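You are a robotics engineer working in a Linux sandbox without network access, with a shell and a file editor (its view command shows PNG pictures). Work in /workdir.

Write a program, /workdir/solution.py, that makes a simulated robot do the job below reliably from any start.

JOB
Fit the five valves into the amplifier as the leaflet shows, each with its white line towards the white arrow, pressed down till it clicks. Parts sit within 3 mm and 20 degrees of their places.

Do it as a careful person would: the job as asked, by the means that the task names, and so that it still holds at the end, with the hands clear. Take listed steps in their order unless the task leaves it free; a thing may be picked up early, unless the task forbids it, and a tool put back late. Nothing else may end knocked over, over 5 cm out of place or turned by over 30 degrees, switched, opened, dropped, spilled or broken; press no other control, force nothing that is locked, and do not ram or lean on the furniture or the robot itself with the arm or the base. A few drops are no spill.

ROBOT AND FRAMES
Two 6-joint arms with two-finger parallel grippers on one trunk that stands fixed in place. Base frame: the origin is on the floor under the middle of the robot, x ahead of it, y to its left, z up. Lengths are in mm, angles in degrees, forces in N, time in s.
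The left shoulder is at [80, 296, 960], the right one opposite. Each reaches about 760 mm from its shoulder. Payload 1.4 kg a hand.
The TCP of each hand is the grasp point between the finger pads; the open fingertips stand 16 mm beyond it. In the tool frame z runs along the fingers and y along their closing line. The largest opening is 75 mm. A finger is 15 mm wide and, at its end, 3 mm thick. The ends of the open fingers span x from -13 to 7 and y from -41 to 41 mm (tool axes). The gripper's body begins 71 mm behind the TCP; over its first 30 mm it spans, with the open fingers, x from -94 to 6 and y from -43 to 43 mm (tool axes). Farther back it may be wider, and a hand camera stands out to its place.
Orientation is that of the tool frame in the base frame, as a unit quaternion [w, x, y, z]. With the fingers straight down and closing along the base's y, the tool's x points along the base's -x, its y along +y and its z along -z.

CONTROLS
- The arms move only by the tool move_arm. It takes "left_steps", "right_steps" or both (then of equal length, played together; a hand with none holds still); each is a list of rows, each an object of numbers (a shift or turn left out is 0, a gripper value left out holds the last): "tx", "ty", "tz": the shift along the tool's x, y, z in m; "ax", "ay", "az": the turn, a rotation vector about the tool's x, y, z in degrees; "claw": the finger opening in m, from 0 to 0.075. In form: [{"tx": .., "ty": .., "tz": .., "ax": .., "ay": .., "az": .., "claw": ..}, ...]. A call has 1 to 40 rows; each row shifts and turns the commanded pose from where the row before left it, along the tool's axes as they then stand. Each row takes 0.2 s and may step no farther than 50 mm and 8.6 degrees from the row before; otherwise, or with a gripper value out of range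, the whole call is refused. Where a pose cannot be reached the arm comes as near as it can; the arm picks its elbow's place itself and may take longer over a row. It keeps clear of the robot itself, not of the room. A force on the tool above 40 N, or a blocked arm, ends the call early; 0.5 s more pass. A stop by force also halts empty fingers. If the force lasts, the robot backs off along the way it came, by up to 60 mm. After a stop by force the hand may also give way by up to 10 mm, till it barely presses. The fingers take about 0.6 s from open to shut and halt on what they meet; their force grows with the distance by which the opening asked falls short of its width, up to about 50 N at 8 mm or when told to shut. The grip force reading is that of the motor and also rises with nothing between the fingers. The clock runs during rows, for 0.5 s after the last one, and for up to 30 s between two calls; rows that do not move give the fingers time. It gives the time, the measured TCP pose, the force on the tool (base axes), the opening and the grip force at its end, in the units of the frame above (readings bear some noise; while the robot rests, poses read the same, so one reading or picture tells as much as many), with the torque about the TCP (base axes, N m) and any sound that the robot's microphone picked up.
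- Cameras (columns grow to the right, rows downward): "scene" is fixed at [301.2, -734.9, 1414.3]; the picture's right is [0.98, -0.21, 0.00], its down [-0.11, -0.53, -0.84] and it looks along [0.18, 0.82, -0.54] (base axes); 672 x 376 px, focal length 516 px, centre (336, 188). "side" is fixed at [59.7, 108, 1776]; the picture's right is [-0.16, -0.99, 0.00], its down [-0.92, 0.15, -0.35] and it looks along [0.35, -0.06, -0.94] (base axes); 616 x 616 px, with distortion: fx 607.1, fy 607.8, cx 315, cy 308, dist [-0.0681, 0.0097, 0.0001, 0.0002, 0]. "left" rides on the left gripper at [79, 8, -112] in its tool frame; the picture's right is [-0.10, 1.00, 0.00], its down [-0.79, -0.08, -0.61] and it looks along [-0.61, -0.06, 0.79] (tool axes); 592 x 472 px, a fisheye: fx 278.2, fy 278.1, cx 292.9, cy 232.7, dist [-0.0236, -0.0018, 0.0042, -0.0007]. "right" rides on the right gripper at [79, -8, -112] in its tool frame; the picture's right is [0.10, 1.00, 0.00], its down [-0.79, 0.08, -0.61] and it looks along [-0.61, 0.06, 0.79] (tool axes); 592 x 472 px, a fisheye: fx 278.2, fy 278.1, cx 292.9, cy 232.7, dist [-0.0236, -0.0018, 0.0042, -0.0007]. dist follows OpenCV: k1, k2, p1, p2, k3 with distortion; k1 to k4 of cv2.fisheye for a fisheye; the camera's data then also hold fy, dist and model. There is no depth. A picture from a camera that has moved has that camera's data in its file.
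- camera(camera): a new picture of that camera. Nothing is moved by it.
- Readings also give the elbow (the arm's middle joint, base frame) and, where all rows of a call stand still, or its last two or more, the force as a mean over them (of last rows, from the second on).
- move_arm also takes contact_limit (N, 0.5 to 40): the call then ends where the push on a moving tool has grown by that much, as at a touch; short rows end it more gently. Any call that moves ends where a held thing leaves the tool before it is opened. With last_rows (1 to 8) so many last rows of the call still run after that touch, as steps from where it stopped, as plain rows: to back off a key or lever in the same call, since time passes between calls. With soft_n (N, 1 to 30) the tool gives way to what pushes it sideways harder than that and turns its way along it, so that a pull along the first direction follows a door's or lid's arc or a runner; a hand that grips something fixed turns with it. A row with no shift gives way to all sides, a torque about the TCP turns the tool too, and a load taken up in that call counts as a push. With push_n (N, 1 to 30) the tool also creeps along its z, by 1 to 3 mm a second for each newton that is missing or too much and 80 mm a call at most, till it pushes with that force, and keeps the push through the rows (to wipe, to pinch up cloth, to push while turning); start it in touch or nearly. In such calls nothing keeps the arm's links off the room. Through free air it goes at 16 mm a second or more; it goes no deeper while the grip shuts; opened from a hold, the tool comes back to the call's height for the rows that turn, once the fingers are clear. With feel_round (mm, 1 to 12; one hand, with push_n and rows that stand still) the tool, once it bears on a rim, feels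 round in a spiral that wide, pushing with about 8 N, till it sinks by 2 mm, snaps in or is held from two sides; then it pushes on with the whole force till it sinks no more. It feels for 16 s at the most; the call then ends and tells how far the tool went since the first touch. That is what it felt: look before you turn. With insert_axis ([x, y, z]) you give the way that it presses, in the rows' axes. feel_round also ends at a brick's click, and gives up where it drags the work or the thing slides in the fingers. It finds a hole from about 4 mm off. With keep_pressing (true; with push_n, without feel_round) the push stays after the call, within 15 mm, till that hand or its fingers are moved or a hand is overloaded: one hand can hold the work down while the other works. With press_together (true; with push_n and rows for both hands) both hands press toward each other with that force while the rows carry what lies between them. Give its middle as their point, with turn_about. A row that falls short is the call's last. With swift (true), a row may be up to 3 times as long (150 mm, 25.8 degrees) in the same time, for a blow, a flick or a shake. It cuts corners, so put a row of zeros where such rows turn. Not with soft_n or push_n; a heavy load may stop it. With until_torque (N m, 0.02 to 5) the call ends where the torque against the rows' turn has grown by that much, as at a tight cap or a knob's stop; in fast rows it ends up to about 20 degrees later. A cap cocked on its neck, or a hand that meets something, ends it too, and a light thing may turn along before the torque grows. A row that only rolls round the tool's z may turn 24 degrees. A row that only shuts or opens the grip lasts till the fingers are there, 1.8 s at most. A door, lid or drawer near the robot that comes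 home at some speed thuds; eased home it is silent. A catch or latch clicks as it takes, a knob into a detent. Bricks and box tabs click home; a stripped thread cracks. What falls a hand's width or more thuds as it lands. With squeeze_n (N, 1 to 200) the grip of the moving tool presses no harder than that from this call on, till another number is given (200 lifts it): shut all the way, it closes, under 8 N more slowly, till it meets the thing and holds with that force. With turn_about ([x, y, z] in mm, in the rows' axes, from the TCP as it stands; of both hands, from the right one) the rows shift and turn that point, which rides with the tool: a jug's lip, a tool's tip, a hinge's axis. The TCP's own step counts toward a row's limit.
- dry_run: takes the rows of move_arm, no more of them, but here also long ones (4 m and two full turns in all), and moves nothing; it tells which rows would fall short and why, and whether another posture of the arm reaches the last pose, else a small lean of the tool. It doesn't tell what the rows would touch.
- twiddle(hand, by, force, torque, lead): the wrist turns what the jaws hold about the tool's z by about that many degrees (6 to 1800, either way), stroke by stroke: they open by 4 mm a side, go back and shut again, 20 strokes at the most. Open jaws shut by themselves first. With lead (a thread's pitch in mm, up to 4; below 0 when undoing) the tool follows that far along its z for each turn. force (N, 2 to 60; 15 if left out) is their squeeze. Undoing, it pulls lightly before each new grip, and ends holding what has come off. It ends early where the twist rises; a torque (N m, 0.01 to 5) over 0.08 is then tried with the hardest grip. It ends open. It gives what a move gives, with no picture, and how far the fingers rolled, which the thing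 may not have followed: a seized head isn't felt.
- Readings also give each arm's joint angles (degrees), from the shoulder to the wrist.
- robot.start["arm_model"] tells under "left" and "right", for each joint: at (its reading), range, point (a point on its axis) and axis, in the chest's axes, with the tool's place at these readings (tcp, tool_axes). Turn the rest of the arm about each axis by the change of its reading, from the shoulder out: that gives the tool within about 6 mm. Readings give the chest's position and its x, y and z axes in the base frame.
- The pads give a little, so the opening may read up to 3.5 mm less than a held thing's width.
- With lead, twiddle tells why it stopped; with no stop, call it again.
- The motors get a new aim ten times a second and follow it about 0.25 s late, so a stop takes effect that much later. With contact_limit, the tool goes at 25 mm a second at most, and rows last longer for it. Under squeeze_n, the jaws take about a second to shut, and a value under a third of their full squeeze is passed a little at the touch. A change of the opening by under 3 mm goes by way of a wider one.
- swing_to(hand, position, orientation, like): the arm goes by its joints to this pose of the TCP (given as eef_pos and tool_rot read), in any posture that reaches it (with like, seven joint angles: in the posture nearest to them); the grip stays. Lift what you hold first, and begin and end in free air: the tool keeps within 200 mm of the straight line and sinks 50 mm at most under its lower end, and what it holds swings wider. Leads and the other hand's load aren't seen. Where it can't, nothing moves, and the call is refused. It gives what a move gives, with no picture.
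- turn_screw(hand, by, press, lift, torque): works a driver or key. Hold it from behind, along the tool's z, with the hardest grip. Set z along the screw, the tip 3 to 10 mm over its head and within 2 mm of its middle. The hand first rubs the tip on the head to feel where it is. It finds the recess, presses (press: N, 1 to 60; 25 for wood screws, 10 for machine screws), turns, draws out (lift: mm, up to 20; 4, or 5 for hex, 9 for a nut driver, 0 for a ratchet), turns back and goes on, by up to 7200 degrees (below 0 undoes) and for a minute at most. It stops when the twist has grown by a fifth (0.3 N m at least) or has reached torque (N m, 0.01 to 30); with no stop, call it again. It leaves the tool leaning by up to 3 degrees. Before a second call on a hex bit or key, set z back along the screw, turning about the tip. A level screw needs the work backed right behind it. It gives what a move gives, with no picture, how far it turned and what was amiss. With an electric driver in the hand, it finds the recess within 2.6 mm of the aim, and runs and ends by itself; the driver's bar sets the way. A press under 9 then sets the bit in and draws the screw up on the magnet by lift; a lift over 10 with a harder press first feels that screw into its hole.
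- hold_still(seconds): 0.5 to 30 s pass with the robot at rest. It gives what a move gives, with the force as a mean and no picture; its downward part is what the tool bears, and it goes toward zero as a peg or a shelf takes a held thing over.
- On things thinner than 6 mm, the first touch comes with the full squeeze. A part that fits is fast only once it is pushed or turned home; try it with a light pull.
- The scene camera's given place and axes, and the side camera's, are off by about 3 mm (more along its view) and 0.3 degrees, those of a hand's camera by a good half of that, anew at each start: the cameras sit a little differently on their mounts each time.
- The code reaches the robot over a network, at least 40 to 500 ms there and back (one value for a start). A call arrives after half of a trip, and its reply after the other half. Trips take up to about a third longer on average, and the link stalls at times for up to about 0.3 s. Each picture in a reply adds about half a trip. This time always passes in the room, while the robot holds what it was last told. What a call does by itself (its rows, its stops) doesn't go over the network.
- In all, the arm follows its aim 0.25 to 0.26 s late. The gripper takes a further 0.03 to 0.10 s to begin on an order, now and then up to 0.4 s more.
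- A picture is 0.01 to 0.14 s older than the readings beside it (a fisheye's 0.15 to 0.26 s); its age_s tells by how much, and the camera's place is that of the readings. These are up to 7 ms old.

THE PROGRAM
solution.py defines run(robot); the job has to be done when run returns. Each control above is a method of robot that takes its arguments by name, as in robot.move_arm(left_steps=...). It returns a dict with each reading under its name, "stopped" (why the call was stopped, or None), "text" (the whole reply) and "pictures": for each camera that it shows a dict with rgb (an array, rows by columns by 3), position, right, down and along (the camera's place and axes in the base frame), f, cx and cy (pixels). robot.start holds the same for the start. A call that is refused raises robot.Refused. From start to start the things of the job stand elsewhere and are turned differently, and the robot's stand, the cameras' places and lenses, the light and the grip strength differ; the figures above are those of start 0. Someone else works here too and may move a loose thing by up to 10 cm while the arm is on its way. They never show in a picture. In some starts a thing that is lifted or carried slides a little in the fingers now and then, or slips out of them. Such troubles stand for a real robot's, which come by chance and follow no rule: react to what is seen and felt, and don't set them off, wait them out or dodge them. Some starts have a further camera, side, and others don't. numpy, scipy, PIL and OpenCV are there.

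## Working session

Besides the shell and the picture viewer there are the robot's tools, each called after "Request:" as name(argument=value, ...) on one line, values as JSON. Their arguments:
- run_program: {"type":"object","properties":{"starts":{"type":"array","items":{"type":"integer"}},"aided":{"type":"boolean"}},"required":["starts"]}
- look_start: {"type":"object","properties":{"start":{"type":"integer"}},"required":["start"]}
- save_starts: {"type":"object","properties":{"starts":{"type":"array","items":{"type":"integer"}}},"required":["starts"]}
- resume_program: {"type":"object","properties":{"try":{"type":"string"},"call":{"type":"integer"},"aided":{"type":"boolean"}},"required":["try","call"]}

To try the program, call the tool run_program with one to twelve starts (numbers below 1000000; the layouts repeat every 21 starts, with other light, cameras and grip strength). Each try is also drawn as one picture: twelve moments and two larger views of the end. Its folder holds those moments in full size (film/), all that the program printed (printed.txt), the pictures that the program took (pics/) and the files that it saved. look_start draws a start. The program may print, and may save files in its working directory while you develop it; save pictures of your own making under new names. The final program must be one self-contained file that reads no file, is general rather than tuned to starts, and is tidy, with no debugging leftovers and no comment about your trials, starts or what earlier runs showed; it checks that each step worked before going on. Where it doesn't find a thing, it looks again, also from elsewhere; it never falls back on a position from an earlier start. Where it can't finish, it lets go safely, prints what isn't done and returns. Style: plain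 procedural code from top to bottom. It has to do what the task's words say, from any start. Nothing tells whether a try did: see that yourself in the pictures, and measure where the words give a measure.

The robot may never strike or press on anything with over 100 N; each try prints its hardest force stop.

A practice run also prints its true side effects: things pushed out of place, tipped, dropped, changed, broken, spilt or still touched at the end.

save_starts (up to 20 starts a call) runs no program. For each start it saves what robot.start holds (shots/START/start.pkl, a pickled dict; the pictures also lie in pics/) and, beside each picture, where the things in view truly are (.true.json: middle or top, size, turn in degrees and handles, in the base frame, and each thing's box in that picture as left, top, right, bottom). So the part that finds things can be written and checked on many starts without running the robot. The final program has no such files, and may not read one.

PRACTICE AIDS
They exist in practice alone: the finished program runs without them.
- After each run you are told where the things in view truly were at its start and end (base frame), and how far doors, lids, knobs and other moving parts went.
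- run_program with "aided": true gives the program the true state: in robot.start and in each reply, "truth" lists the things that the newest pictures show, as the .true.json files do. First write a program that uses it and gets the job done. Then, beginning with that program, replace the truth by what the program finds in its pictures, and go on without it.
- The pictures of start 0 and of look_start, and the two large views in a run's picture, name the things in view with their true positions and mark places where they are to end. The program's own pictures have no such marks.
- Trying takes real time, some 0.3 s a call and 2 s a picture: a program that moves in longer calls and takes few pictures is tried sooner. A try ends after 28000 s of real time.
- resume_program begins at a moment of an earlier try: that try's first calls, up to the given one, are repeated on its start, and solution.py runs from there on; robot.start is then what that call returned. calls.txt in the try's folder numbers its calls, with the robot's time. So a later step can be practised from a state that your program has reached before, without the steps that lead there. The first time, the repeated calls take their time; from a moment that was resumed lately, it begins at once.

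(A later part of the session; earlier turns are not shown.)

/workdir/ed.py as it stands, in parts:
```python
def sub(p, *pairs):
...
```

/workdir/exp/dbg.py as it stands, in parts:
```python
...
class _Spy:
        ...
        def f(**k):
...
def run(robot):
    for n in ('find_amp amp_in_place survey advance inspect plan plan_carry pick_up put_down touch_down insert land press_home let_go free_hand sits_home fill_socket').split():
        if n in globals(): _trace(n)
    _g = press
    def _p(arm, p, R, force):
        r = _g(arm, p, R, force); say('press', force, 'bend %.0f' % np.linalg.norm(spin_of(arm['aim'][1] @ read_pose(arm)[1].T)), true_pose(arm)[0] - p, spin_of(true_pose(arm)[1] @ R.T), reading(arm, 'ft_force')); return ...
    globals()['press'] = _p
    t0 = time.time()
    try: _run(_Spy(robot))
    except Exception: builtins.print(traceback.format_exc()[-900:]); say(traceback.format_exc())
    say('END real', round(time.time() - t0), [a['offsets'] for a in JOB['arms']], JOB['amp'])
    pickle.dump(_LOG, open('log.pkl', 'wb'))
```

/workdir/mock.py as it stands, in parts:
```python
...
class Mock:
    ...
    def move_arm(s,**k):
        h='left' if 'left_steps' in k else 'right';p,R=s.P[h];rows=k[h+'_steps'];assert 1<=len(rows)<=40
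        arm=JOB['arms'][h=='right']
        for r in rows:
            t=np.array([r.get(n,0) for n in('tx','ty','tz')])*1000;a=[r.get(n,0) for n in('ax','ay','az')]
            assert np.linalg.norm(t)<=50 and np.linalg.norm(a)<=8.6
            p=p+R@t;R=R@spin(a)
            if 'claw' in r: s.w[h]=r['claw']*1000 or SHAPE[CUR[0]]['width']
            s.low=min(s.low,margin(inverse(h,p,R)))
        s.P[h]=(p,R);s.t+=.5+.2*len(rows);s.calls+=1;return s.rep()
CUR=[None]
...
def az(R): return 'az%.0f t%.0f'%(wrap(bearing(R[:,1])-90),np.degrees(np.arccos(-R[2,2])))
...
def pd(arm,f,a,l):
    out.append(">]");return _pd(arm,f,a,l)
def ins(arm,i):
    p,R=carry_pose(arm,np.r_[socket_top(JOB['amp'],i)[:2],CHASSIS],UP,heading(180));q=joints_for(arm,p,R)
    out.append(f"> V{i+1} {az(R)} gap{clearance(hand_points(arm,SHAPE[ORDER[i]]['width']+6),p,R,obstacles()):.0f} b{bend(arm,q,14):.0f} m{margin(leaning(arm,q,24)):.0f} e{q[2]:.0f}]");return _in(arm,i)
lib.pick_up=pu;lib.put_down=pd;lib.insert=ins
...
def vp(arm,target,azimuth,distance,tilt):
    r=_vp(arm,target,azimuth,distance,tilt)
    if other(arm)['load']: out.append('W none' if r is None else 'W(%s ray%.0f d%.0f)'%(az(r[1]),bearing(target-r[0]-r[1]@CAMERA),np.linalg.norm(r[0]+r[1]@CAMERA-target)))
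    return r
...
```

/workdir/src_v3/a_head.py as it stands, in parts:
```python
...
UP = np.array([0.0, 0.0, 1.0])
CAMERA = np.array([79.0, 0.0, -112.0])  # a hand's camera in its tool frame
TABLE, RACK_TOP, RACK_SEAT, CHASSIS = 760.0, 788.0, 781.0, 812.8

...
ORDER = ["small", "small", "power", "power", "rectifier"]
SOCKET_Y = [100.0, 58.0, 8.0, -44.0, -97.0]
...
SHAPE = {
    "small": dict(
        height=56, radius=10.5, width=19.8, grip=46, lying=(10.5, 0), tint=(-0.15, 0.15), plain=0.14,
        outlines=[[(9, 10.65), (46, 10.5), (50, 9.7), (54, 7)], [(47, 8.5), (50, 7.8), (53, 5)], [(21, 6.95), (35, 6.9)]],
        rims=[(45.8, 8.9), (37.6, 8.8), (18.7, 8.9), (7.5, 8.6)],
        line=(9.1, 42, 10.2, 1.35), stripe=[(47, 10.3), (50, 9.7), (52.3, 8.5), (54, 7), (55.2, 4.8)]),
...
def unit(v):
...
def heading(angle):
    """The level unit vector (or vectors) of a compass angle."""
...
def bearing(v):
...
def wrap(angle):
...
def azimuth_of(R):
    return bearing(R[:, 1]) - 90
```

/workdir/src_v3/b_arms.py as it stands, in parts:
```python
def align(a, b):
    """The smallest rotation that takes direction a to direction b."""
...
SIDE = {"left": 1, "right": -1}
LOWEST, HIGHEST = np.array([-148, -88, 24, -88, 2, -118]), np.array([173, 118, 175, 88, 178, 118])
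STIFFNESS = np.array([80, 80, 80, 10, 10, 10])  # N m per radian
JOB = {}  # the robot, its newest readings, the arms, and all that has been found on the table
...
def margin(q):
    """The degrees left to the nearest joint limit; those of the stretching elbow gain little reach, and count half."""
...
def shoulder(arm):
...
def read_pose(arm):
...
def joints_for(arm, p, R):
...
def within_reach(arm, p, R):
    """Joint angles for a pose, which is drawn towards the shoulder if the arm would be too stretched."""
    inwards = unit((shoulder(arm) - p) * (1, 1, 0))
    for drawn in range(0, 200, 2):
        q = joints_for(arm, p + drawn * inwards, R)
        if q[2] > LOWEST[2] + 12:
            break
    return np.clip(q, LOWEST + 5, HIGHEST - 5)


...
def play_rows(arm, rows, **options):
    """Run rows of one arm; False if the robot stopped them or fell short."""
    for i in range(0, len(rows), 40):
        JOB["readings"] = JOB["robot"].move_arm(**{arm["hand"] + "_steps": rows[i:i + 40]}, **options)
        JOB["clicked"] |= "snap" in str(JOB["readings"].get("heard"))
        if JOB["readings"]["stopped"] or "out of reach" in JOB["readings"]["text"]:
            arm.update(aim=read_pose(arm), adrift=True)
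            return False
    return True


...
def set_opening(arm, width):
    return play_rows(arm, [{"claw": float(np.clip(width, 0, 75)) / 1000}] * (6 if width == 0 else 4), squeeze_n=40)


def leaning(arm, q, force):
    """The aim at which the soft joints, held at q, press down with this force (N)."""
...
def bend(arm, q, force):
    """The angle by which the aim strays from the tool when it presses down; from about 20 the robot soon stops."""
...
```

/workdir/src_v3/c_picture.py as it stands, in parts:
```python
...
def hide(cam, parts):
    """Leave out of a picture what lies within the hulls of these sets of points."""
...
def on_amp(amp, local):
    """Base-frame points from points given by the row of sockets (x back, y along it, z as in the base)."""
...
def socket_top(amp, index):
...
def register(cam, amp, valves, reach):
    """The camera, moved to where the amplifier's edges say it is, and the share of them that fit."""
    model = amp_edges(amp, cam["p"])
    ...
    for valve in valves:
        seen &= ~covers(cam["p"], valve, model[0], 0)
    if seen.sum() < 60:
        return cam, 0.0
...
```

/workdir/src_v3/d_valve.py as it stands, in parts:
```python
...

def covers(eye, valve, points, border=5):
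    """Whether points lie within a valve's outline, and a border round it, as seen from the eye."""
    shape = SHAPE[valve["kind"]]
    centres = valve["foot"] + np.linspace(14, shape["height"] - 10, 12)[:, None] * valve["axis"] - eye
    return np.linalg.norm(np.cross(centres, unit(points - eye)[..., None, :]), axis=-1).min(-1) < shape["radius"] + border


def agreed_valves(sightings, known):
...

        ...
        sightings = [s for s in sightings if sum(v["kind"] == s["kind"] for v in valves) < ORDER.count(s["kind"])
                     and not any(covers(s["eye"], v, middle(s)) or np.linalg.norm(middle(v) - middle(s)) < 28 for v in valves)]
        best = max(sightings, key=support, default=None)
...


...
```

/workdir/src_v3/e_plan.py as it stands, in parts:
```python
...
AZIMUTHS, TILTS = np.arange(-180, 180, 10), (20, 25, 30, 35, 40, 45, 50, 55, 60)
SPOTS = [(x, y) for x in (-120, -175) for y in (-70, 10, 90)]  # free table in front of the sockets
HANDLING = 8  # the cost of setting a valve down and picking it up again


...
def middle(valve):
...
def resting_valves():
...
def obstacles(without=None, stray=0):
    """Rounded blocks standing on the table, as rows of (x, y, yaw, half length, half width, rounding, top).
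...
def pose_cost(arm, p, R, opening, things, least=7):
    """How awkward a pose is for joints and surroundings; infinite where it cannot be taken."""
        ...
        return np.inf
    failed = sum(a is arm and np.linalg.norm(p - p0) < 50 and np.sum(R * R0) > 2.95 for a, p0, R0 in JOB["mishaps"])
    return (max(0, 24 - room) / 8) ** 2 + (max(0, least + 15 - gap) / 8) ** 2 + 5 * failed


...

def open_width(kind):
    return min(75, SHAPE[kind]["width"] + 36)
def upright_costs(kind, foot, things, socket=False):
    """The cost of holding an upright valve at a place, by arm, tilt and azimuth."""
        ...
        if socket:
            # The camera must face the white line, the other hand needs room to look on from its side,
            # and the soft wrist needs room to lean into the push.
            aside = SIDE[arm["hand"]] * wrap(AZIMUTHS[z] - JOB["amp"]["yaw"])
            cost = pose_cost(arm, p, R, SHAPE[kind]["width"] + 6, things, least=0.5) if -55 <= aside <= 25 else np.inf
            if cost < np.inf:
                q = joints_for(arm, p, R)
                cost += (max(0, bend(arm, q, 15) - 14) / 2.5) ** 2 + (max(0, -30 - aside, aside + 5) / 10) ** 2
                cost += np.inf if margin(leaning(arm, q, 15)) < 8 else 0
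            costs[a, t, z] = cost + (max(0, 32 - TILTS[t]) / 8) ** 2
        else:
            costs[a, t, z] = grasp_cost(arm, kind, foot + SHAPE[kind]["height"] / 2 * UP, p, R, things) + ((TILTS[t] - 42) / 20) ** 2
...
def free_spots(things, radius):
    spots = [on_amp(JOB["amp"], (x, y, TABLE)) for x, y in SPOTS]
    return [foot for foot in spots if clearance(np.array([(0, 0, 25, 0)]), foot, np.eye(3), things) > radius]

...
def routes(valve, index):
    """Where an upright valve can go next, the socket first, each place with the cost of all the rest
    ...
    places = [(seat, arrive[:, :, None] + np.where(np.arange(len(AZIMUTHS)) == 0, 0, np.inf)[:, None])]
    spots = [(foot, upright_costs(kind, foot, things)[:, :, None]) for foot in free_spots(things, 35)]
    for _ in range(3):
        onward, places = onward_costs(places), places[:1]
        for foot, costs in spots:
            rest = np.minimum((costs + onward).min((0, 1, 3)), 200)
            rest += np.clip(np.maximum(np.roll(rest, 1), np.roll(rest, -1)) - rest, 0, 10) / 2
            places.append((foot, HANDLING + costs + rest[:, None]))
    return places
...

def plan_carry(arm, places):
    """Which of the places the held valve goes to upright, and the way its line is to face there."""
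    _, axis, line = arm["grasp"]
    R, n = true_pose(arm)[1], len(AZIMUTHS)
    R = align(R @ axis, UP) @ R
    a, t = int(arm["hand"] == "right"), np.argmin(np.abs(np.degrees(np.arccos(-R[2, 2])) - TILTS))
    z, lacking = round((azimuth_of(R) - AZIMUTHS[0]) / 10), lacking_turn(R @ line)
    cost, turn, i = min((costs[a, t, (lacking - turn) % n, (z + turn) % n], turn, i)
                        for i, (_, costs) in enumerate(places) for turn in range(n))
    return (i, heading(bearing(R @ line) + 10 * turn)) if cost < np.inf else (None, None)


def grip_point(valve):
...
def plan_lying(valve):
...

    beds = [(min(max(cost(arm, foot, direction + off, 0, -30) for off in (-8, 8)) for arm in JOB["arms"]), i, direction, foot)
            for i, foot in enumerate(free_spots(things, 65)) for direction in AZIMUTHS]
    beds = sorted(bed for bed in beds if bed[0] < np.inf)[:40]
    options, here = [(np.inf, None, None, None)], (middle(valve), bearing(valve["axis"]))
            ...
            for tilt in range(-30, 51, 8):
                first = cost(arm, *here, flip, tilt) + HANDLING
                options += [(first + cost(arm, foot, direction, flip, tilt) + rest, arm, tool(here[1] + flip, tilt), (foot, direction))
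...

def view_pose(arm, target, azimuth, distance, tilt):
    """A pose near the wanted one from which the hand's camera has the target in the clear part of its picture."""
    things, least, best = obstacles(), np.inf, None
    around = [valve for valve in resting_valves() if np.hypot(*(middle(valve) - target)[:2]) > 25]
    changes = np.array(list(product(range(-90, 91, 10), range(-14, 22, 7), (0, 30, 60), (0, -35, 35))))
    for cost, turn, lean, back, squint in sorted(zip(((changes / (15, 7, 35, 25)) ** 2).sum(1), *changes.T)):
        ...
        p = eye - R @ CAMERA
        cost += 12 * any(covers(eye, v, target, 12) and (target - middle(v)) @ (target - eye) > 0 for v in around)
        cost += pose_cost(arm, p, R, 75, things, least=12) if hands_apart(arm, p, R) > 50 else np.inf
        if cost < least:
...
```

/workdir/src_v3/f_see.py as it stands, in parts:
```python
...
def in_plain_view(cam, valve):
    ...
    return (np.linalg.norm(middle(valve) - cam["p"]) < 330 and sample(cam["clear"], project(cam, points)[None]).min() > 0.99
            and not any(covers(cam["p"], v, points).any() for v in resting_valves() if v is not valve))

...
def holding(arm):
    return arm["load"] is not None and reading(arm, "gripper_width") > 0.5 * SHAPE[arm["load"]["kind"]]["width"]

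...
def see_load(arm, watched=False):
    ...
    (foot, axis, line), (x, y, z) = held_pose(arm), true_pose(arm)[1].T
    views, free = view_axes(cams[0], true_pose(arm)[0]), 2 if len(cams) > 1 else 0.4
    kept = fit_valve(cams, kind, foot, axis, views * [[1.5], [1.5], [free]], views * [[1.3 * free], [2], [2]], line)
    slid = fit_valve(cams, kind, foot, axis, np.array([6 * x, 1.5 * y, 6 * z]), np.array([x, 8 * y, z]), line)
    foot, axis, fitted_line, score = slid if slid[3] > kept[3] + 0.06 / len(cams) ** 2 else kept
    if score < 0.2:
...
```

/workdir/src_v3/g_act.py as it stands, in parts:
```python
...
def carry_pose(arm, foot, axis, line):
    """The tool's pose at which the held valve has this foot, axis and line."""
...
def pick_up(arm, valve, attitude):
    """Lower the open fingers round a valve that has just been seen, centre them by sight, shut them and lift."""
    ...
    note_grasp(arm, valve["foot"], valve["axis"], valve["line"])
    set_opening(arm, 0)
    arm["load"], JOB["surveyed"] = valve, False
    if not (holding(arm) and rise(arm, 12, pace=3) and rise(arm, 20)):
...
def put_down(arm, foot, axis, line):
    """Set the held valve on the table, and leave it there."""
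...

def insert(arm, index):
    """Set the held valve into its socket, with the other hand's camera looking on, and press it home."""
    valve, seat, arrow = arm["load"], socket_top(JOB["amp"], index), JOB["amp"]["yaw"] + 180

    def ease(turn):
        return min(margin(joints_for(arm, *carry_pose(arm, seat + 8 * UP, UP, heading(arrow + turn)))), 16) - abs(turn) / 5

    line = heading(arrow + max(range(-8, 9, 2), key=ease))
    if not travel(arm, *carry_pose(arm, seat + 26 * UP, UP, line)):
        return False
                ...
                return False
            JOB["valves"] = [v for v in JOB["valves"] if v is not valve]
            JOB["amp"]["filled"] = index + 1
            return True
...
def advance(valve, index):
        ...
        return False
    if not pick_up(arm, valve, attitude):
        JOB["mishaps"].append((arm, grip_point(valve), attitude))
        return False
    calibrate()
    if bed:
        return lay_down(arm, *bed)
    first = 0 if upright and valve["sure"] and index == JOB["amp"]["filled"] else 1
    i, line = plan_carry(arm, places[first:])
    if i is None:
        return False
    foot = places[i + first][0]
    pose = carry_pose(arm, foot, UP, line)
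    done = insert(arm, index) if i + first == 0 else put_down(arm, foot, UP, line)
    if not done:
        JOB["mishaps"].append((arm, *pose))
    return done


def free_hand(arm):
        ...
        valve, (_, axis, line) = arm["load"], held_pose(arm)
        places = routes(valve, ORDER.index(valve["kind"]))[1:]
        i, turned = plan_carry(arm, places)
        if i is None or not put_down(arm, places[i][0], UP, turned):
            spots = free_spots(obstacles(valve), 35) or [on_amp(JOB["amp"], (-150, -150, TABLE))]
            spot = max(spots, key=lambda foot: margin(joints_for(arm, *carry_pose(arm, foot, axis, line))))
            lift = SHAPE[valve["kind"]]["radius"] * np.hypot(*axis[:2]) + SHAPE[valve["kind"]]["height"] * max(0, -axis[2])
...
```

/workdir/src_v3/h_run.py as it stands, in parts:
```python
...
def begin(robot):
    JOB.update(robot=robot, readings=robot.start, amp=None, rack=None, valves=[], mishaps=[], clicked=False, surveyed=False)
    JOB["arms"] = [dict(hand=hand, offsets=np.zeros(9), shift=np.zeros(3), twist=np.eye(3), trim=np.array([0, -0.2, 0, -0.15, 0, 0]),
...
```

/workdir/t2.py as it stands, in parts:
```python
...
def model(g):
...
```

```bash
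cd /workdir; cat > e1.py <<'E'
from ed import sub
sub('src/a_head.py',
('''    return bearing(R[:, 1]) - 90



''','''    return bearing(R[:, 1]) - 90


def tilt_of(R):
    return np.degrees(np.arccos(np.clip(-R[2, 2], -1, 1)))


'''))
sub('src/b_arms.py',
('np.array([173, 118, 175, 88, 178, 118])','np.array([173, 118, 153, 88, 178, 118])'),
('''    """Joint angles for a pose, which is drawn towards the shoulder if the arm would be too stretched."""
    inwards = unit((shoulder(arm) - p) * (1, 1, 0))
    for drawn in range(0, 200, 2):
        q = joints_for(arm, p + drawn * inwards, R)
        if q[2] > LOWEST[2] + 12:
            break
''','''    """Joint angles for a pose, which is drawn in if the arm would be too stretched, or out if too folded."""
    way = unit((shoulder(arm) - p) * (1, 1, 0)) * np.sign(90 - joints_for(arm, p, R)[2])
    for drawn in range(0, 200, 2):
        q = joints_for(arm, p + drawn * way, R)
        if LOWEST[2] + 12 < q[2] < HIGHEST[2] - 6:
            break
'''),
('''    """Run rows of one arm; False if the robot stopped them or fell short."""''',
 '''    """Run rows of one arm; False if it fell short, or if the robot stopped, which resets the aim of both arms."""'''),
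('''            arm.update(aim=read_pose(arm), adrift=True)
            return False
''','''            for each in JOB["arms"] if JOB["readings"]["stopped"] else [arm]:
                each.update(aim=read_pose(each), adrift=True)
            return False
'''),
('''    return play_rows(arm, [{"claw": float(np.clip(width, 0, 75)) / 1000}] * (6 if width == 0 else 4), squeeze_n=40)
''','''    return play_rows(arm, [{"claw": float(min(width, 75)) / 1000}] * 6, squeeze_n=40)
'''))
sub('src/d_valve.py',
('''def covers(eye, valve, points, border=5):
    """Whether points lie within a valve's outline, and a border round it, as seen from the eye."""
    shape = SHAPE[valve["kind"]]
    centres = valve["foot"] + np.linspace(14, shape["height"] - 10, 12)[:, None] * valve["axis"] - eye
    return np.linalg.norm(np.cross(centres, unit(points - eye)[..., None, :]), axis=-1).min(-1) < shape["radius"] + border
''','''def sight_gap(eye, valve, points):
    """How far outside a valve's outline the lines of sight from the eye through points pass."""
    shape = SHAPE[valve["kind"]]
    centres = valve["foot"] + np.linspace(14, shape["height"] - 10, 12)[:, None] * valve["axis"] - eye
    return np.linalg.norm(np.cross(centres, unit(points - eye)[..., None, :]), axis=-1).min(-1) - shape["radius"]


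def hull_points(valve):
    shape, ring = SHAPE[valve["kind"]], heading(np.arange(0, 360, 30)) @ align(UP, valve["axis"]).T
    return np.vstack([valve["foot"] + z * valve["axis"] + r * ring for z, r in shape["outlines"][0] + shape["rims"]])
'''),
('''not any(covers(s["eye"], v, middle(s)) or''','''not any(sight_gap(s["eye"], v, middle(s)) < 5 or'''))
sub('src/c_picture.py',
('''seen &= ~covers(cam["p"], valve, model[0], 0)''','''seen &= sight_gap(cam["p"], valve, model[0]) > 0'''))
sub('src/f_see.py',
('''not any(covers(cam["p"], v, points).any() for v in resting_valves() if v is not valve))''',
 '''all(sight_gap(cam["p"], v, points).min() > 5 for v in resting_valves() if v is not valve))'''),
('''> 0.5 * SHAPE[arm["load"]["kind"]]["width"]''','''> SHAPE[arm["load"]["kind"]]["width"] - SQUEEZE + 2'''),
('''    views, free = view_axes''','''    for cam in cams:
        hide(cam, [hull_points(valve) for valve in in_front(cam["p"], foot) if sight_gap(cam["p"], valve, foot + 20 * axis) < 40])
    views, free = view_axes'''),
('''if slid[3] > kept[3] + 0.06 / len(cams) ** 2 else kept''','''if slid[3] > max(kept[3] + 0.06 / len(cams) ** 2, 0.3) else kept'''))
sub('src/e_plan.py',
('''SPOTS = [(x, y) for x in (-120, -175) for y in (-70, 10, 90)]  # free table in front of the sockets
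HANDLING = 8  # the cost of setting a valve down and picking it up again
''','''# Places in front of the sockets for setting a valve down and picking it up again, and the cost of doing so,
# which is higher towards the table's edge.
SPOTS = [(x, y, cost) for x, cost in ((-105, 8), (-140, 9), (-175, 12)) for y in (-70, 10, 90)]
'''),
('''    failed = sum(a is arm and np.linalg.norm(p - p0) < 50 and np.sum(R * R0) > 2.95 for a, p0, R0 in JOB["mishaps"])
    return (max(0, 24 - room) / 8) ** 2 + (max(0, least + 15 - gap) / 8) ** 2 + 5 * failed
''','''    tried = sum(a is arm and np.linalg.norm(p - p0) < 30 and np.sum(R * R0) > 2.95 for a, p0, R0 in JOB["tried"])
    return (max(0, 24 - room) / 8) ** 2 + (max(0, least + 15 - gap) / 8) ** 2 + 5 * tried
'''),
('''def open_width(kind):''','''def socket_cost(arm, p, R, opening, things):
    """The same for the hand that presses a valve home. Its camera must face the white line, the other hand needs
    room to look on from its side, and the soft arm needs room to lean into the push."""
    aside = SIDE[arm["hand"]] * wrap(azimuth_of(R) - JOB["amp"]["yaw"])
    cost = pose_cost(arm, p, R, opening, things, least=0.5) if -57 <= aside <= 27 else np.inf
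    if cost < np.inf:
        q = joints_for(arm, p, R)
        excess = (bend(arm, q, 15) - 14) / 3, (62 - q[2]) / 6, (-30 - aside) / 10, (aside + 5) / 10, (32 - tilt_of(R)) / 8
        cost += (np.maximum(excess, 0) ** 2).sum() if margin(leaning(arm, q, 15)) >= 8 else np.inf
    return cost


def open_width(kind):'''),
('''            # The camera must face the white line, the other hand needs room to look on from its side,
            # and the soft wrist needs room to lean into the push.
            aside = SIDE[arm["hand"]] * wrap(AZIMUTHS[z] - JOB["amp"]["yaw"])
            cost = pose_cost(arm, p, R, SHAPE[kind]["width"] + 6, things, least=0.5) if -55 <= aside <= 25 else np.inf
            if cost < np.inf:
                q = joints_for(arm, p, R)
                cost += (max(0, bend(arm, q, 15) - 14) / 2.5) ** 2 + (max(0, -30 - aside, aside + 5) / 10) ** 2
                cost += np.inf if margin(leaning(arm, q, 15)) < 8 else 0
            costs[a, t, z] = cost + (max(0, 32 - TILTS[t]) / 8) ** 2
''','''            costs[a, t, z] = socket_cost(arm, p, R, SHAPE[kind]["width"] + 6, things)
'''),
('''    spots = [on_amp(JOB["amp"], (x, y, TABLE)) for x, y in SPOTS]
    return [foot for foot in spots if clearance''','''    spots = [(on_amp(JOB["amp"], (x, y, TABLE)), cost) for x, y, cost in SPOTS]
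    return [(foot, cost) for foot, cost in spots if clearance'''),
('''    spots = [(foot, upright_costs(kind, foot, things)[:, :, None]) for foot in free_spots(things, 35)]''',
 '''    spots = [(foot, cost, upright_costs(kind, foot, things)[:, :, None]) for foot, cost in free_spots(things, 30)]'''),
('''        for foot, costs in spots:''','''        for foot, cost, costs in spots:'''),
('''places.append((foot, HANDLING + costs + rest[:, None]))''','''places.append((foot, cost + costs + rest[:, None]))'''),
('''def plan_carry(arm, places):
    """Which of the places the held valve goes to upright, and the way its line is to face there."""
''','''def plan_insert(arm, index):
    """The cost of taking the held valve to a socket, and the way its line is to face there."""
    foot, arrow, things = on_amp(JOB["amp"], (0, SOCKET_Y[index], CHASSIS)), JOB["amp"]["yaw"] + 180, obstacles()
    cost, turn = min((socket_cost(arm, *carry_pose(arm, foot, UP, heading(arrow + turn)), SHAPE[ORDER[index]]["width"], things)
                      + (turn / 3) ** 2, turn) for turn in range(-8, 9, 2))
    return cost, heading(arrow + turn)


def plan_staging(arm, places):
    """The cost of standing the held valve on the best of the spots, the spot, and the way its line is to face there."""
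'''),
('''np.argmin(np.abs(np.degrees(np.arccos(-R[2, 2])) - TILTS))''','''np.argmin(np.abs(tilt_of(R) - TILTS))'''),
('''    cost, turn, i = min((costs[a, t, (lacking - turn) % n, (z + turn) % n], turn, i)
                        for i, (_, costs) in enumerate(places) for turn in range(n))
    return (i, heading(bearing(R @ line) + 10 * turn)) if cost < np.inf else (None, None)
''','''    return min(((costs[a, t, (lacking - turn) % n, (z + turn) % n], foot, heading(bearing(R @ line) + 10 * turn))
                for foot, costs in places[1:] for turn in range(n)), key=lambda option: option[0], default=(np.inf, None, None))
'''),
('''    beds = [(min(max(cost(arm, foot, direction + off, 0, -30) for off in (-8, 8)) for arm in JOB["arms"]), i, direction, foot)
            for i, foot in enumerate(free_spots(things, 65)) for direction in AZIMUTHS]
''','''    beds = [(handling + min(max(cost(arm, foot, direction + off, 0, -30) for off in (-8, 8)) for arm in JOB["arms"]), i, direction, foot)
            for i, (foot, handling) in enumerate(free_spots(things, 65)) for direction in AZIMUTHS]
'''),
('''cost(arm, *here, flip, tilt) + HANDLING''','''cost(arm, *here, flip, tilt)'''),
('''def view_pose(''','''def in_front(eye, target):
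    """The other valves that rest on this side of a target."""
    return [valve for valve in resting_valves()
            if np.hypot(*(middle(valve) - target)[:2]) > 25 and (target - middle(valve))[:2] @ (target - eye)[:2] > 0]


def view_pose('''),
('''    around = [valve for valve in resting_valves() if np.hypot(*(middle(valve) - target)[:2]) > 25]
''',''),
('''        cost += 12 * any(covers(eye, v, target, 12) and (target - middle(v)) @ (target - eye) > 0 for v in around)
''','''        cost += sum(30 * np.clip(1 - sight_gap(eye, valve, target) / 14, 0, 1) ** 2 for valve in in_front(eye, target))
'''))
sub('src/a_head.py',
('''TABLE, RACK_TOP''','''SQUEEZE = 8  # fingers are told to shut only this far beyond a valve's width, so as not to flick one that slips
TABLE, RACK_TOP'''))
sub('src/g_act.py',
('''    set_opening(arm, 0)
''','''    set_opening(arm, shape["width"] - SQUEEZE)
'''),
('''def insert(arm, index):''','''def insert(arm, index, line):'''),
('''    valve, seat, arrow = arm["load"], socket_top(JOB["amp"], index), JOB["amp"]["yaw"] + 180

    def ease(turn):
        return min(margin(joints_for(arm, *carry_pose(arm, seat + 8 * UP, UP, heading(arrow + turn)))), 16) - abs(turn) / 5

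    line = heading(arrow + max(range(-8, 9, 2), key=ease))
''','''    valve, seat = arm["load"], socket_top(JOB["amp"], index)
'''),
('''            JOB["valves"] = [v for v in JOB["valves"] if v is not valve]
''','''            JOB.update(valves=[v for v in JOB["valves"] if v is not valve], tried=[])
'''),
('''    if not pick_up(arm, valve, attitude):
        JOB["mishaps"].append((arm, grip_point(valve), attitude))
        return False
''','''    JOB["tried"].append((arm, grip_point(valve), attitude))
    if not pick_up(arm, valve, attitude):
        return False
'''),
('''    first = 0 if upright and valve["sure"] and index == JOB["amp"]["filled"] else 1
    i, line = plan_carry(arm, places[first:])
    if i is None:
        return False
    foot = places[i + first][0]
    pose = carry_pose(arm, foot, UP, line)
    done = insert(arm, index) if i + first == 0 else put_down(arm, foot, UP, line)
    if not done:
        JOB["mishaps"].append((arm, *pose))
    return done
''','''    cost, foot, line = plan_staging(arm, places)
    direct, arrow = plan_insert(arm, index) if upright and valve["sure"] and index == JOB["amp"]["filled"] else (np.inf, None)
    if direct < cost:
        JOB["tried"].append((arm, *carry_pose(arm, np.r_[places[0][0][:2], CHASSIS], UP, arrow)))
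        return insert(arm, index, arrow)
    if cost == np.inf:
        return False
    pose = carry_pose(arm, foot, UP, line)
    if put_down(arm, foot, UP, line):
        return True
    JOB["tried"].append((arm, *pose))
    return False
'''),
('''        places = routes(valve, ORDER.index(valve["kind"]))[1:]
        i, turned = plan_carry(arm, places)
        if i is None or not put_down(arm, places[i][0], UP, turned):
            spots = free_spots(obstacles(valve), 35) or [on_amp(JOB["amp"], (-150, -150, TABLE))]
''','''        cost, foot, turned = plan_staging(arm, routes(valve, ORDER.index(valve["kind"])))
        if cost == np.inf or not put_down(arm, foot, UP, turned):
            spots = [foot for foot, _ in free_spots(obstacles(valve), 35)] or [on_amp(JOB["amp"], (-150, -150, TABLE))]
'''))
sub('src/h_run.py',('mishaps=[]','tried=[]'))
sub('exp/dbg.py',('plan plan_carry pick_up','plan plan_staging plan_insert pick_up'))
sub('mock.py',
("s.w[h]=r['claw']*1000 or SHAPE[CUR[0]]['width']","s.w[h]=max(r['claw']*1000,SHAPE[CUR[0]]['width'] if CUR[0] else 0)"),
("def ins(arm,i):","def ins(arm,i,line):"),("UP,heading(180));q=","UP,line);q="),("return _in(arm,i)","return _in(arm,i,line)"),
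("""{az(R)} gap""","""{az(R)} ln{wrap(bearing(line)-180):.0f} gap"""),
("""out.append(">]")""","""out.append(">%.0f]"%(f[0]-JOB['amp']['xy'][0]))"""),
("""'W(%s ray%.0f d%.0f)'%(az(r[1]),bearing(target-r[0]-r[1]@CAMERA),np.linalg.norm(r[0]+r[1]@CAMERA-target))""","""'W(%.0f t%.0f)'%(bearing(target-r[0]-r[1]@CAMERA),tilt_of(r[1]))"""))
E
python3 e1.py; grep -n 'covers\|HANDLING\|mishap' src/*.py; export OMP_NUM_THREADS=1; (python3 mock.py 0 1 2 3 4 5 6 7 8 9 > m_a.txt 2>&1 &  python3 mock.py 10 11 12 13 14 15 16 17 18 19 20 > m_b.txt 2>&1; wait); cat m_a.txt m_b.txt | grep -v 'All five' | cut -c1-620
```

```text
src/c_picture.py:131:        seen &= ~covers(cam["p"], valve, model[0], 0)
src/d_valve.py:156:def covers(eye, valve, points, border=5):
src/d_valve.py:174:                     and not any(covers(s["eye"], v, middle(s)) or np.linalg.norm(middle(v) - middle(s)) < 28 for v in valves)]
src/e_plan.py:7:HANDLING = 8  # the cost of setting a valve down and picking it up again
src/e_plan.py:92:    failed = sum(a is arm and np.linalg.norm(p - p0) < 50 and np.sum(R * R0) > 2.95 for a, p0, R0 in JOB["mishaps"])
src/e_plan.py:152:            places.append((foot, HANDLING + costs + rest[:, None]))
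src/e_plan.py:207:                first = cost(arm, *here, flip, tilt) + HANDLING
src/e_plan.py:233:        cost += 12 * any(covers(eye, v, target, 12) and (target - middle(v)) @ (target - eye) > 0 for v in around)
src/f_see.py:128:            and not any(covers(cam["p"], v, points).any() for v in resting_valves() if v is not valve))
src/g_act.py:197:        JOB["mishaps"].append((arm, grip_point(valve), attitude))
src/g_act.py:210:        JOB["mishaps"].append((arm, *pose))
src/h_run.py:40:    JOB.update(robot=robot, readings=robot.start, amp=None, rack=None, valves=[], mishaps=[], clicked=False, surveyed=False)
0 (550, -150) R[c0 > V1 az1 t30 gap17 b14 m26 e70] W(az-34 t50 ray-69 d310) L[c0 > V2 az-4 t45 gap6 b19 m16 e51] W(az78 t50 ray78 d310) L[c0 >] R[c0 > V3 az28 t30 gap17 b15 m33 e84] W(az-62 t50 ray-62 d310) L[c0 >] R[c2 >] R[c0 > V4 az10 t30 gap12 b14 m35 e89] W(az-50 t57 ray-50 d310) L[c0 >] R[c0 > V5 az7 t30 gap6 b14 m37 e92] W(az-53 t57 ray-53 d310) robot 475 calls 211 margin 5 cpu 27
1 (550, -100) R[c0 > V1 az15 t30 gap15 b15 m21 e60] W(az-75 t50 ray-75 d310) L[c0 > V2 az0 t40 gap8 b17 m20 e59] W(az35 t50 ray70 d310) L[c0 >] R[c0 > V3 az5 t30 gap20 b14 m29 e76] W(az-55 t57 ray-55 d310) L[c0 >] R[c0 > V4 az7 t30 gap11 b14 m33 e84] W(az-53 t57 ray-53 d310) L[c0 >] R[c0 > V5 az10 t30 gap8 b14 m35 e89] W(az-50 t57 ray-50 d310) robot 433 calls 193 margin 5 cpu 25
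2 (600, -50) L[c0 > V1 az-1 t35 gap17 b16 m20 e58] W(az34 t50 ray69 d310) L[c0 > V2 az4 t40 gap10 b17 m17 e52] W(az31 t50 ray66 d310) L[c0 > V3 az-11 t45 gap19 b20 m17 e51] W(az71 t50 ray71 d310) L[c0 >] R[c0 > V4 az12 t30 gap12 b15 m19 e56] W(az-48 t57 ray-48 d310) L[c0 >] R[c0 > V5 az6 t30 gap6 b15 m23 e65] W(az-54 t57 ray-54 d310) robot 370 calls 171 margin 5 cpu 21
3 (650, -100) L[c0 > V1 az-2 t50 gap19 b21 m17 e51] W(az25 t50 ray60 d310) L[c1 >] R[c0 > V2 az23 t40 gap9 b19 m14 e47] W(az-12 t50 ray-47 d310) R[c1 > V3 az44 t45 gap17 b20 m21 e60] W(az-46 t50 ray-46 d310) L[c0 >] R[c0 > V4 az7 t35 gap11 b17 m16 e50] W(az-53 t57 ray-53 d310) L[c0 >] R[c0 > V5 az15 t35 gap5 b17 m20 e58] W(az-20 t50 ray-55 d310) robot 418 calls 194 margin 5 cpu 21
4 (550, -150) R[c0 > V1 az10 t30 gap17 b15 m27 e72] W(az-80 t50 ray-80 d310) L[c0 >] R[c0 > V2 az5 t30 gap10 b14 m30 e79] W(az-20 t50 ray-55 d310) L[c0 >] R[c0 > V3 az28 t30 gap17 b15 m33 e84] W(az-62 t50 ray-62 d310) L[c0 >] R[c0 > V4 az10 t30 gap12 b14 m35 e89] W(az-50 t57 ray-50 d310) L[c0 >] R[c0 > V5 az11 t30 gap7 b14 m37 e92] W(az-49 t57 ray-49 d310) robot 477 calls 213 margin 5 cpu 26
5 (550, -150) R[c0 > V1 az1 t30 gap17 b14 m26 e70] W(az-34 t50 ray-69 d310) L[c0 > V2 az-4 t45 gap6 b19 m16 e51] W(az78 t50 ray78 d310) R[c0 > V3 az26 t30 gap17 b15 m33 e84] W(az-9 t50 ray-44 d310) L[c0 >] R[c0 > V4 az15 t30 gap10 b14 m36 e89] W(az-20 t50 ray-55 d310) L[c0 >] L[c0 >] R[c0 > V5 az10 t30 gap8 b14 m37 e92] W(az-50 t57 ray-50 d310) robot 469 calls 202 margin 5 cpu 31
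6 (600, -50) L[c0 > V1 az-1 t35 gap17 b16 m20 e58] W(az34 t50 ray69 d310) L[c0 > V2 az4 t40 gap10 b17 m17 e52] W(az31 t50 ray66 d310) L[c0 > V3 az-9 t45 gap19 b20 m16 e50] W(az73 t50 ray73 d310) L[c0 >] L[c2 >] R[c0 > V4 az10 t30 gap12 b15 m19 e56] W(az-50 t57 ray-50 d310) L[c0 >] R[c0 > V5 az12 t30 gap7 b15 m23 e65] W(az-23 t50 ray-58 d310) robot 407 calls 186 margin 5 cpu 24
7 (550, -150) R[c0 > V1 az5 t30 gap17 b14 m26 e71] W(az-85 t50 ray-85 d310) L[c0 >] R[c0 > V2 az10 t30 gap12 b15 m31 e80] W(az-15 t50 ray-50 d310) R[c0 > V3 az30 t30 gap16 b14 m33 e84] W(az-60 t50 ray-60 d310) L[c0 >] R[c0 > V4 az10 t30 gap12 b14 m35 e89] W(az-50 t57 ray-50 d310) L[c0 >] R[c0 > V5 az9 t30 gap8 b14 m37 e92] W(az-51 t57 ray-51 d310) robot 440 calls 197 margin 5 cpu 27
8 (550, -150) R[c0 > V1 az27 t30 gap13 b15 m28 e74] W(az-63 t50 ray-63 d310) L[c0 > V2 az2 t45 gap9 b18 m12 e43] W(az29 t50 ray64 d310) L[c0 >] R[c0 > V3 az28 t30 gap17 b15 m33 e84] W(az-62 t50 ray-62 d310) L[c0 >] R[c0 > V4 az7 t30 gap11 b14 m35 e89] W(az-53 t57 ray-53 d310) L[c0 >] R[c0 > V5 az9 t30 gap8 b14 m37 e92] W(az-51 t57 ray-51 d310) robot 427 calls 193 margin 5 cpu 24
9 (550, -100) L[c0 > V1 az-15 t30 gap15 b15 m21 e60] W(az75 t50 ray75 d310) L[c0 > V2 az10 t40 gap12 b16 m15 e49] W(az37 t50 ray72 d310) R[c2 > V3 az36 t35 gap16 b16 m34 e85] W(az-54 t50 ray-54 d310) L[c0 >] R[c0 > V4 az12 t30 gap12 b15 m33 e85] W(az-48 t57 ray-48 d310) L[c0 >] R[c0 > V5 az10 t30 gap8 b14 m35 e89] W(az-50 t57 ray-50 d310) robot 386 calls 174 margin 5 cpu 22
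10 (650, -150) R[c0 > V1 az15 t40 gap17 b19 m15 e48] W(az-20 t50 ray-55 d310) L[c0 >] R[c0 > V2 az10 t40 gap12 b19 m20 e58] W(az-15 t50 ray-50 d310) L[c0 >] R[c0 > V3 az17 t35 gap19 b17 m16 e51] W(az-18 t50 ray-53 d310) L[c0 >] R[c0 > V4 az6 t35 gap10 b17 m20 e58] W(az-54 t57 ray-54 d310) L[c0 >] R[c0 > V5 az10 t35 gap8 b17 m22 e61] W(az-50 t57 ray-50 d310) robot 460 calls 213 margin 5 cpu 23
11 (650, -150) R[c3 > V1 az35 t40 gap13 b19 m15 e47] W(az-55 t50 ray-55 d310) L[c0 >] R[c0 > V2 az10 t40 gap12 b19 m20 e58] W(az-15 t50 ray-50 d310) L[c0 >] R[c0 > V3 az25 t35 gap17 b17 m16 e50] W(az-10 t50 ray-45 d310) L[c0 >] R[c0 > V4 az7 t35 gap11 b17 m20 e58] W(az-53 t57 ray-53 d310) L[c0 >] R[c0 > V5 az10 t35 gap8 b17 m22 e61] W(az-50 t57 ray-50 d310) robot 462 calls 213 margin 5 cpu 23
12 (550, -150) R[c1 > V1 az13 t30 gap16 b15 m27 e73] W(az-77 t50 ray-77 d310) L[c0 > V2 az-2 t45 gap7 b18 m15 e48] W(az25 t50 ray60 d310) L[c0 >] R[c0 > V3 az29 t30 gap16 b14 m33 e84] W(az-61 t50 ray-61 d310) L[c0 >] R[c0 > V4 az10 t30 gap12 b14 m35 e89] W(az-50 t57 ray-50 d310) L[c0 >] R[c0 > V5 az10 t30 gap8 b14 m37 e92] W(az-50 t57 ray-50 d310) robot 427 calls 193 margin 5 cpu 25
13 (550, -150) R[c0 > V1 az10 t30 gap16 b15 m27 e72] W(az-80 t50 ray-80 d310) L[c0 >] R[c0 > V2 az15 t30 gap12 b15 m31 e81] W(az-20 t50 ray-55 d310) L[c0 >] R[c0 > V3 az26 t30 gap17 b15 m33 e84] W(az-9 t50 ray-44 d310) L[c0 >] R[c0 > V4 az8 t30 gap11 b14 m35 e89] W(az-52 t57 ray-52 d310) L[c0 >] R[c0 > V5 az9 t30 gap8 b14 m37 e92] W(az-51 t57 ray-51 d310) robot 473 calls 213 margin 5 cpu 27
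14 (550, -100) L[c0 > V1 az-7 t30 gap17 b15 m19 e57] W(az83 t50 ray83 d310) L[c0 > V2 az-32 t35 gap4 b17 m21 e61] W(az58 t50 ray58 d310) L[c0 > V3 az-12 t45 gap19 b20 m18 e54] W(az70 t50 ray70 d310) L[c0 >] R[c0 > V4 az7 t30 gap11 b14 m33 e84] W(az-53 t57 ray-53 d310) L[c0 >] R[c0 > V5 az9 t30 gap8 b14 m35 e89] W(az-51 t57 ray-51 d310) robot 380 calls 168 margin 5 cpu 20
15 (550, -150) L[c1 > V1 az-23 t35 gap14 b17 m19 e57] W(az67 t50 ray67 d310) L[c0 > V2 az2 t45 gap9 b18 m12 e43] W(az29 t50 ray64 d310) R[c2 > V3 az6 t35 gap20 b16 m37 e91] W(az-54 t57 ray-54 d310) L[c0 >] R[c0 > V4 az8 t30 gap11 b14 m35 e89] W(az-52 t57 ray-52 d310) R[c2 > V5 az5 t20 gap4 b11 m28 e76] W(az-55 t50 ray-55 d310) robot 356 calls 159 margin 5 cpu 21
16 (550, -100) L[c0 > V1 az-5 t30 gap17 b15 m19 e56] W(az83 t50 ray83 d310) L[c0 > V2 az0 t40 gap8 b17 m20 e59] W(az35 t50 ray70 d310) R[c1 > V3 az-2 t30 gap20 b14 m28 e74] W(az-62 t57 ray-62 d310) R[c1 > V4 az3 t40 gap9 b18 m40 e98] W(az-57 t57 ray-57 d310) L[c0 >] R[c0 > V5 az10 t30 gap8 b14 m35 e89] W(az-50 t57 ray-50 d310) robot 347 calls 158 margin 5 cpu 23
17 (550, -150) R[c2 > V1 az27 t30 gap13 b15 m28 e74] W(az-63 t50 ray-63 d310) L[c0 > V2 az2 t45 gap9 b18 m12 e43] W(az29 t50 ray64 d310) L[c0 >] R[c0 > V3 az33 t30 gap16 b14 m33 e84] W(az-57 t50 ray-57 d310) L[c0 >] R[c0 > V4 az6 t30 gap10 b14 m35 e89] W(az-54 t57 ray-54 d310) L[c0 >] R[c0 > V5 az6 t30 gap6 b14 m37 e92] W(az-54 t57 ray-54 d310) robot 423 calls 193 margin 5 cpu 24
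18 (650, -150) R[c1 > V1 az16 t40 gap17 b19 m15 e48] W(az-19 t50 ray-54 d310) L[c0 >] R[c0 > V2 az11 t40 gap12 b19 m20 e58] W(az-14 t50 ray-49 d310) L[c0 >] R[c0 > V3 az16 t35 gap19 b17 m16 e51] W(az-19 t50 ray-54 d310) L[c0 >] R[c0 > V4 az12 t35 gap12 b17 m20 e58] W(az-48 t57 ray-48 d310) L[c0 >] R[c0 > V5 az11 t35 gap7 b17 m22 e61] W(az-49 t57 ray-49 d310) robot 465 calls 213 margin 5 cpu 23
19 (550, -100) L[c0 > V1 az-9 t30 gap17 b15 m20 e58] W(az81 t50 ray81 d310) L[c1 > V2 az-14 t35 gap4 b17 m19 e56] W(az74 t50 ray74 d310) R[c1 > V3 az-23 t35 gap18 b14 m27 e72] W(az-28 t57 ray-63 d310) L[c0 >] R[c0 > V4 az8 t30 gap11 b14 m33 e84] W(az-52 t57 ray-52 d310) L[c0 >] R[c0 > V5 az10 t30 gap8 b14 m35 e89] W(az-50 t57 ray-50 d310) robot 393 calls 173 margin 5 cpu 23
20 (550, -150) R[c3 > V1 az-5 t30 gap17 b14 m24 e67] W(az-40 t50 ray-75 d310) L[c0 > V2 az0 t45 gap8 b18 m14 e46] W(az27 t50 ray62 d310) L[c0 >] R[c0 > V3 az33 t30 gap16 b14 m33 e84] W(az-57 t50 ray-57 d310) L[c0 >] R[c0 > V4 az14 t30 gap11 b14 m36 e89] W(az-21 t50 ray-56 d310) L[c0 >] R[c0 > V5 az5 t30 gap5 b14 m37 e92] W(az-55 t57 ray-55 d310) robot 428 calls 193 margin 5 cpu 24Traceback (most recent call last):
  File "/workdir/e1.py", line 2, in <module>
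    sub('src/a_head.py',
    ~~~^^^^^^^^^^^^^^^^^
    ('''    return bearing(R[:, 1]) - 90
    ^^^^^^^^^^^^^^^^^^^^^^^^^^^^^^^^^^^^
    ...<9 lines>...
    
    
    '''))
    ^^^^^
  File "/workdir/ed.py", line 4, in sub
    assert s.count(a)==1,(p,a,s.count(a))
           ^^^^^^^^^^^^^
AssertionError: ('src/a_head.py', '    return bearing(R[:, 1]) - 90\n\n\n\n', 0)
```

```bash
cd /workdir; grep -n -A5 'def azimuth_of' src/a_head.py | cat -A | cut -c1-80; python3 - <<'E'
s=open('/workdir/e1.py').read()
a=s.index("sub('src/a_head.py',\n('''    return bearing(R");b=s.index("sub('src/b_arms.py'")
s=s[:a]+'''sub('src/a_head.py',('def align(a, b):','def tilt_of(R):\\n    return np.degrees(np.arccos(np.clip(-R[2, 2], -1, 1)))\\n\\n\\ndef align(a, b):'))\n'''+s[b:]
open('/workdir/e1.py','w').write(s)
E
python3 e1.py; grep -n 'covers\|HANDLING\|mishap' src/*.py; tail -22 src/a_head.py
```

```text
96:def azimuth_of(R):$
97-    return bearing(R[:, 1]) - 90$
98-$
src/c_picture.py:131:        seen &= ~covers(cam["p"], valve, model[0], 0)
src/d_valve.py:156:def covers(eye, valve, points, border=5):
src/d_valve.py:174:                     and not any(covers(s["eye"], v, middle(s)) or np.linalg.norm(middle(v) - middle(s)) < 28 for v in valves)]
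src/e_plan.py:7:HANDLING = 8  # the cost of setting a valve down and picking it up again
src/e_plan.py:92:    failed = sum(a is arm and np.linalg.norm(p - p0) < 50 and np.sum(R * R0) > 2.95 for a, p0, R0 in JOB["mishaps"])
src/e_plan.py:152:            places.append((foot, HANDLING + costs + rest[:, None]))
src/e_plan.py:207:                first = cost(arm, *here, flip, tilt) + HANDLING
src/e_plan.py:233:        cost += 12 * any(covers(eye, v, target, 12) and (target - middle(v)) @ (target - eye) > 0 for v in around)
src/f_see.py:128:            and not any(covers(cam["p"], v, points).any() for v in resting_valves() if v is not valve))
src/g_act.py:197:        JOB["mishaps"].append((arm, grip_point(valve), attitude))
src/g_act.py:210:        JOB["mishaps"].append((arm, *pose))
src/h_run.py:40:    JOB.update(robot=robot, readings=robot.start, amp=None, rack=None, valves=[], mishaps=[], clicked=False, surveyed=False)
def heading(angle):
    """The level unit vector (or vectors) of a compass angle."""
    a = np.radians(angle)
    return np.stack([np.cos(a), np.sin(a), 0 * a], -1)


def bearing(v):
    return np.degrees(np.arctan2(v[1], v[0]))


def wrap(angle):
    return (angle + 180) % 360 - 180


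def tool(azimuth, tilt):
    """Fingers leaning from straight down towards the azimuth, closing level."""
    return rz(azimuth) @ ry(180 - tilt)


def azimuth_of(R):
    return bearing(R[:, 1]) - 90
Traceback (most recent call last):
  File "/workdir/e1.py", line 2, in <module>
    sub('src/a_head.py',('def align(a, b):','def tilt_of(R):\n    return np.degrees(np.arccos(np.clip(-R[2, 2], -1, 1)))\n\n\ndef align(a, b):'))
    ~~~^^^^^^^^^^^^^^^^^^^^^^^^^^^^^^^^^^^^^^^^^^^^^^^^^^^^^^^^^^^^^^^^^^^^^^^^^^^^^^^^^^^^^^^^^^^^^^^^^^^^^^^^^^^^^^^^^^^^^^^^^^^^^^^^^^^^^^^^^^
  File "/workdir/ed.py", line 4, in sub
    assert s.count(a)==1,(p,a,s.count(a))
           ^^^^^^^^^^^^^
AssertionError: ('src/a_head.py', 'def align(a, b):', 0)
```

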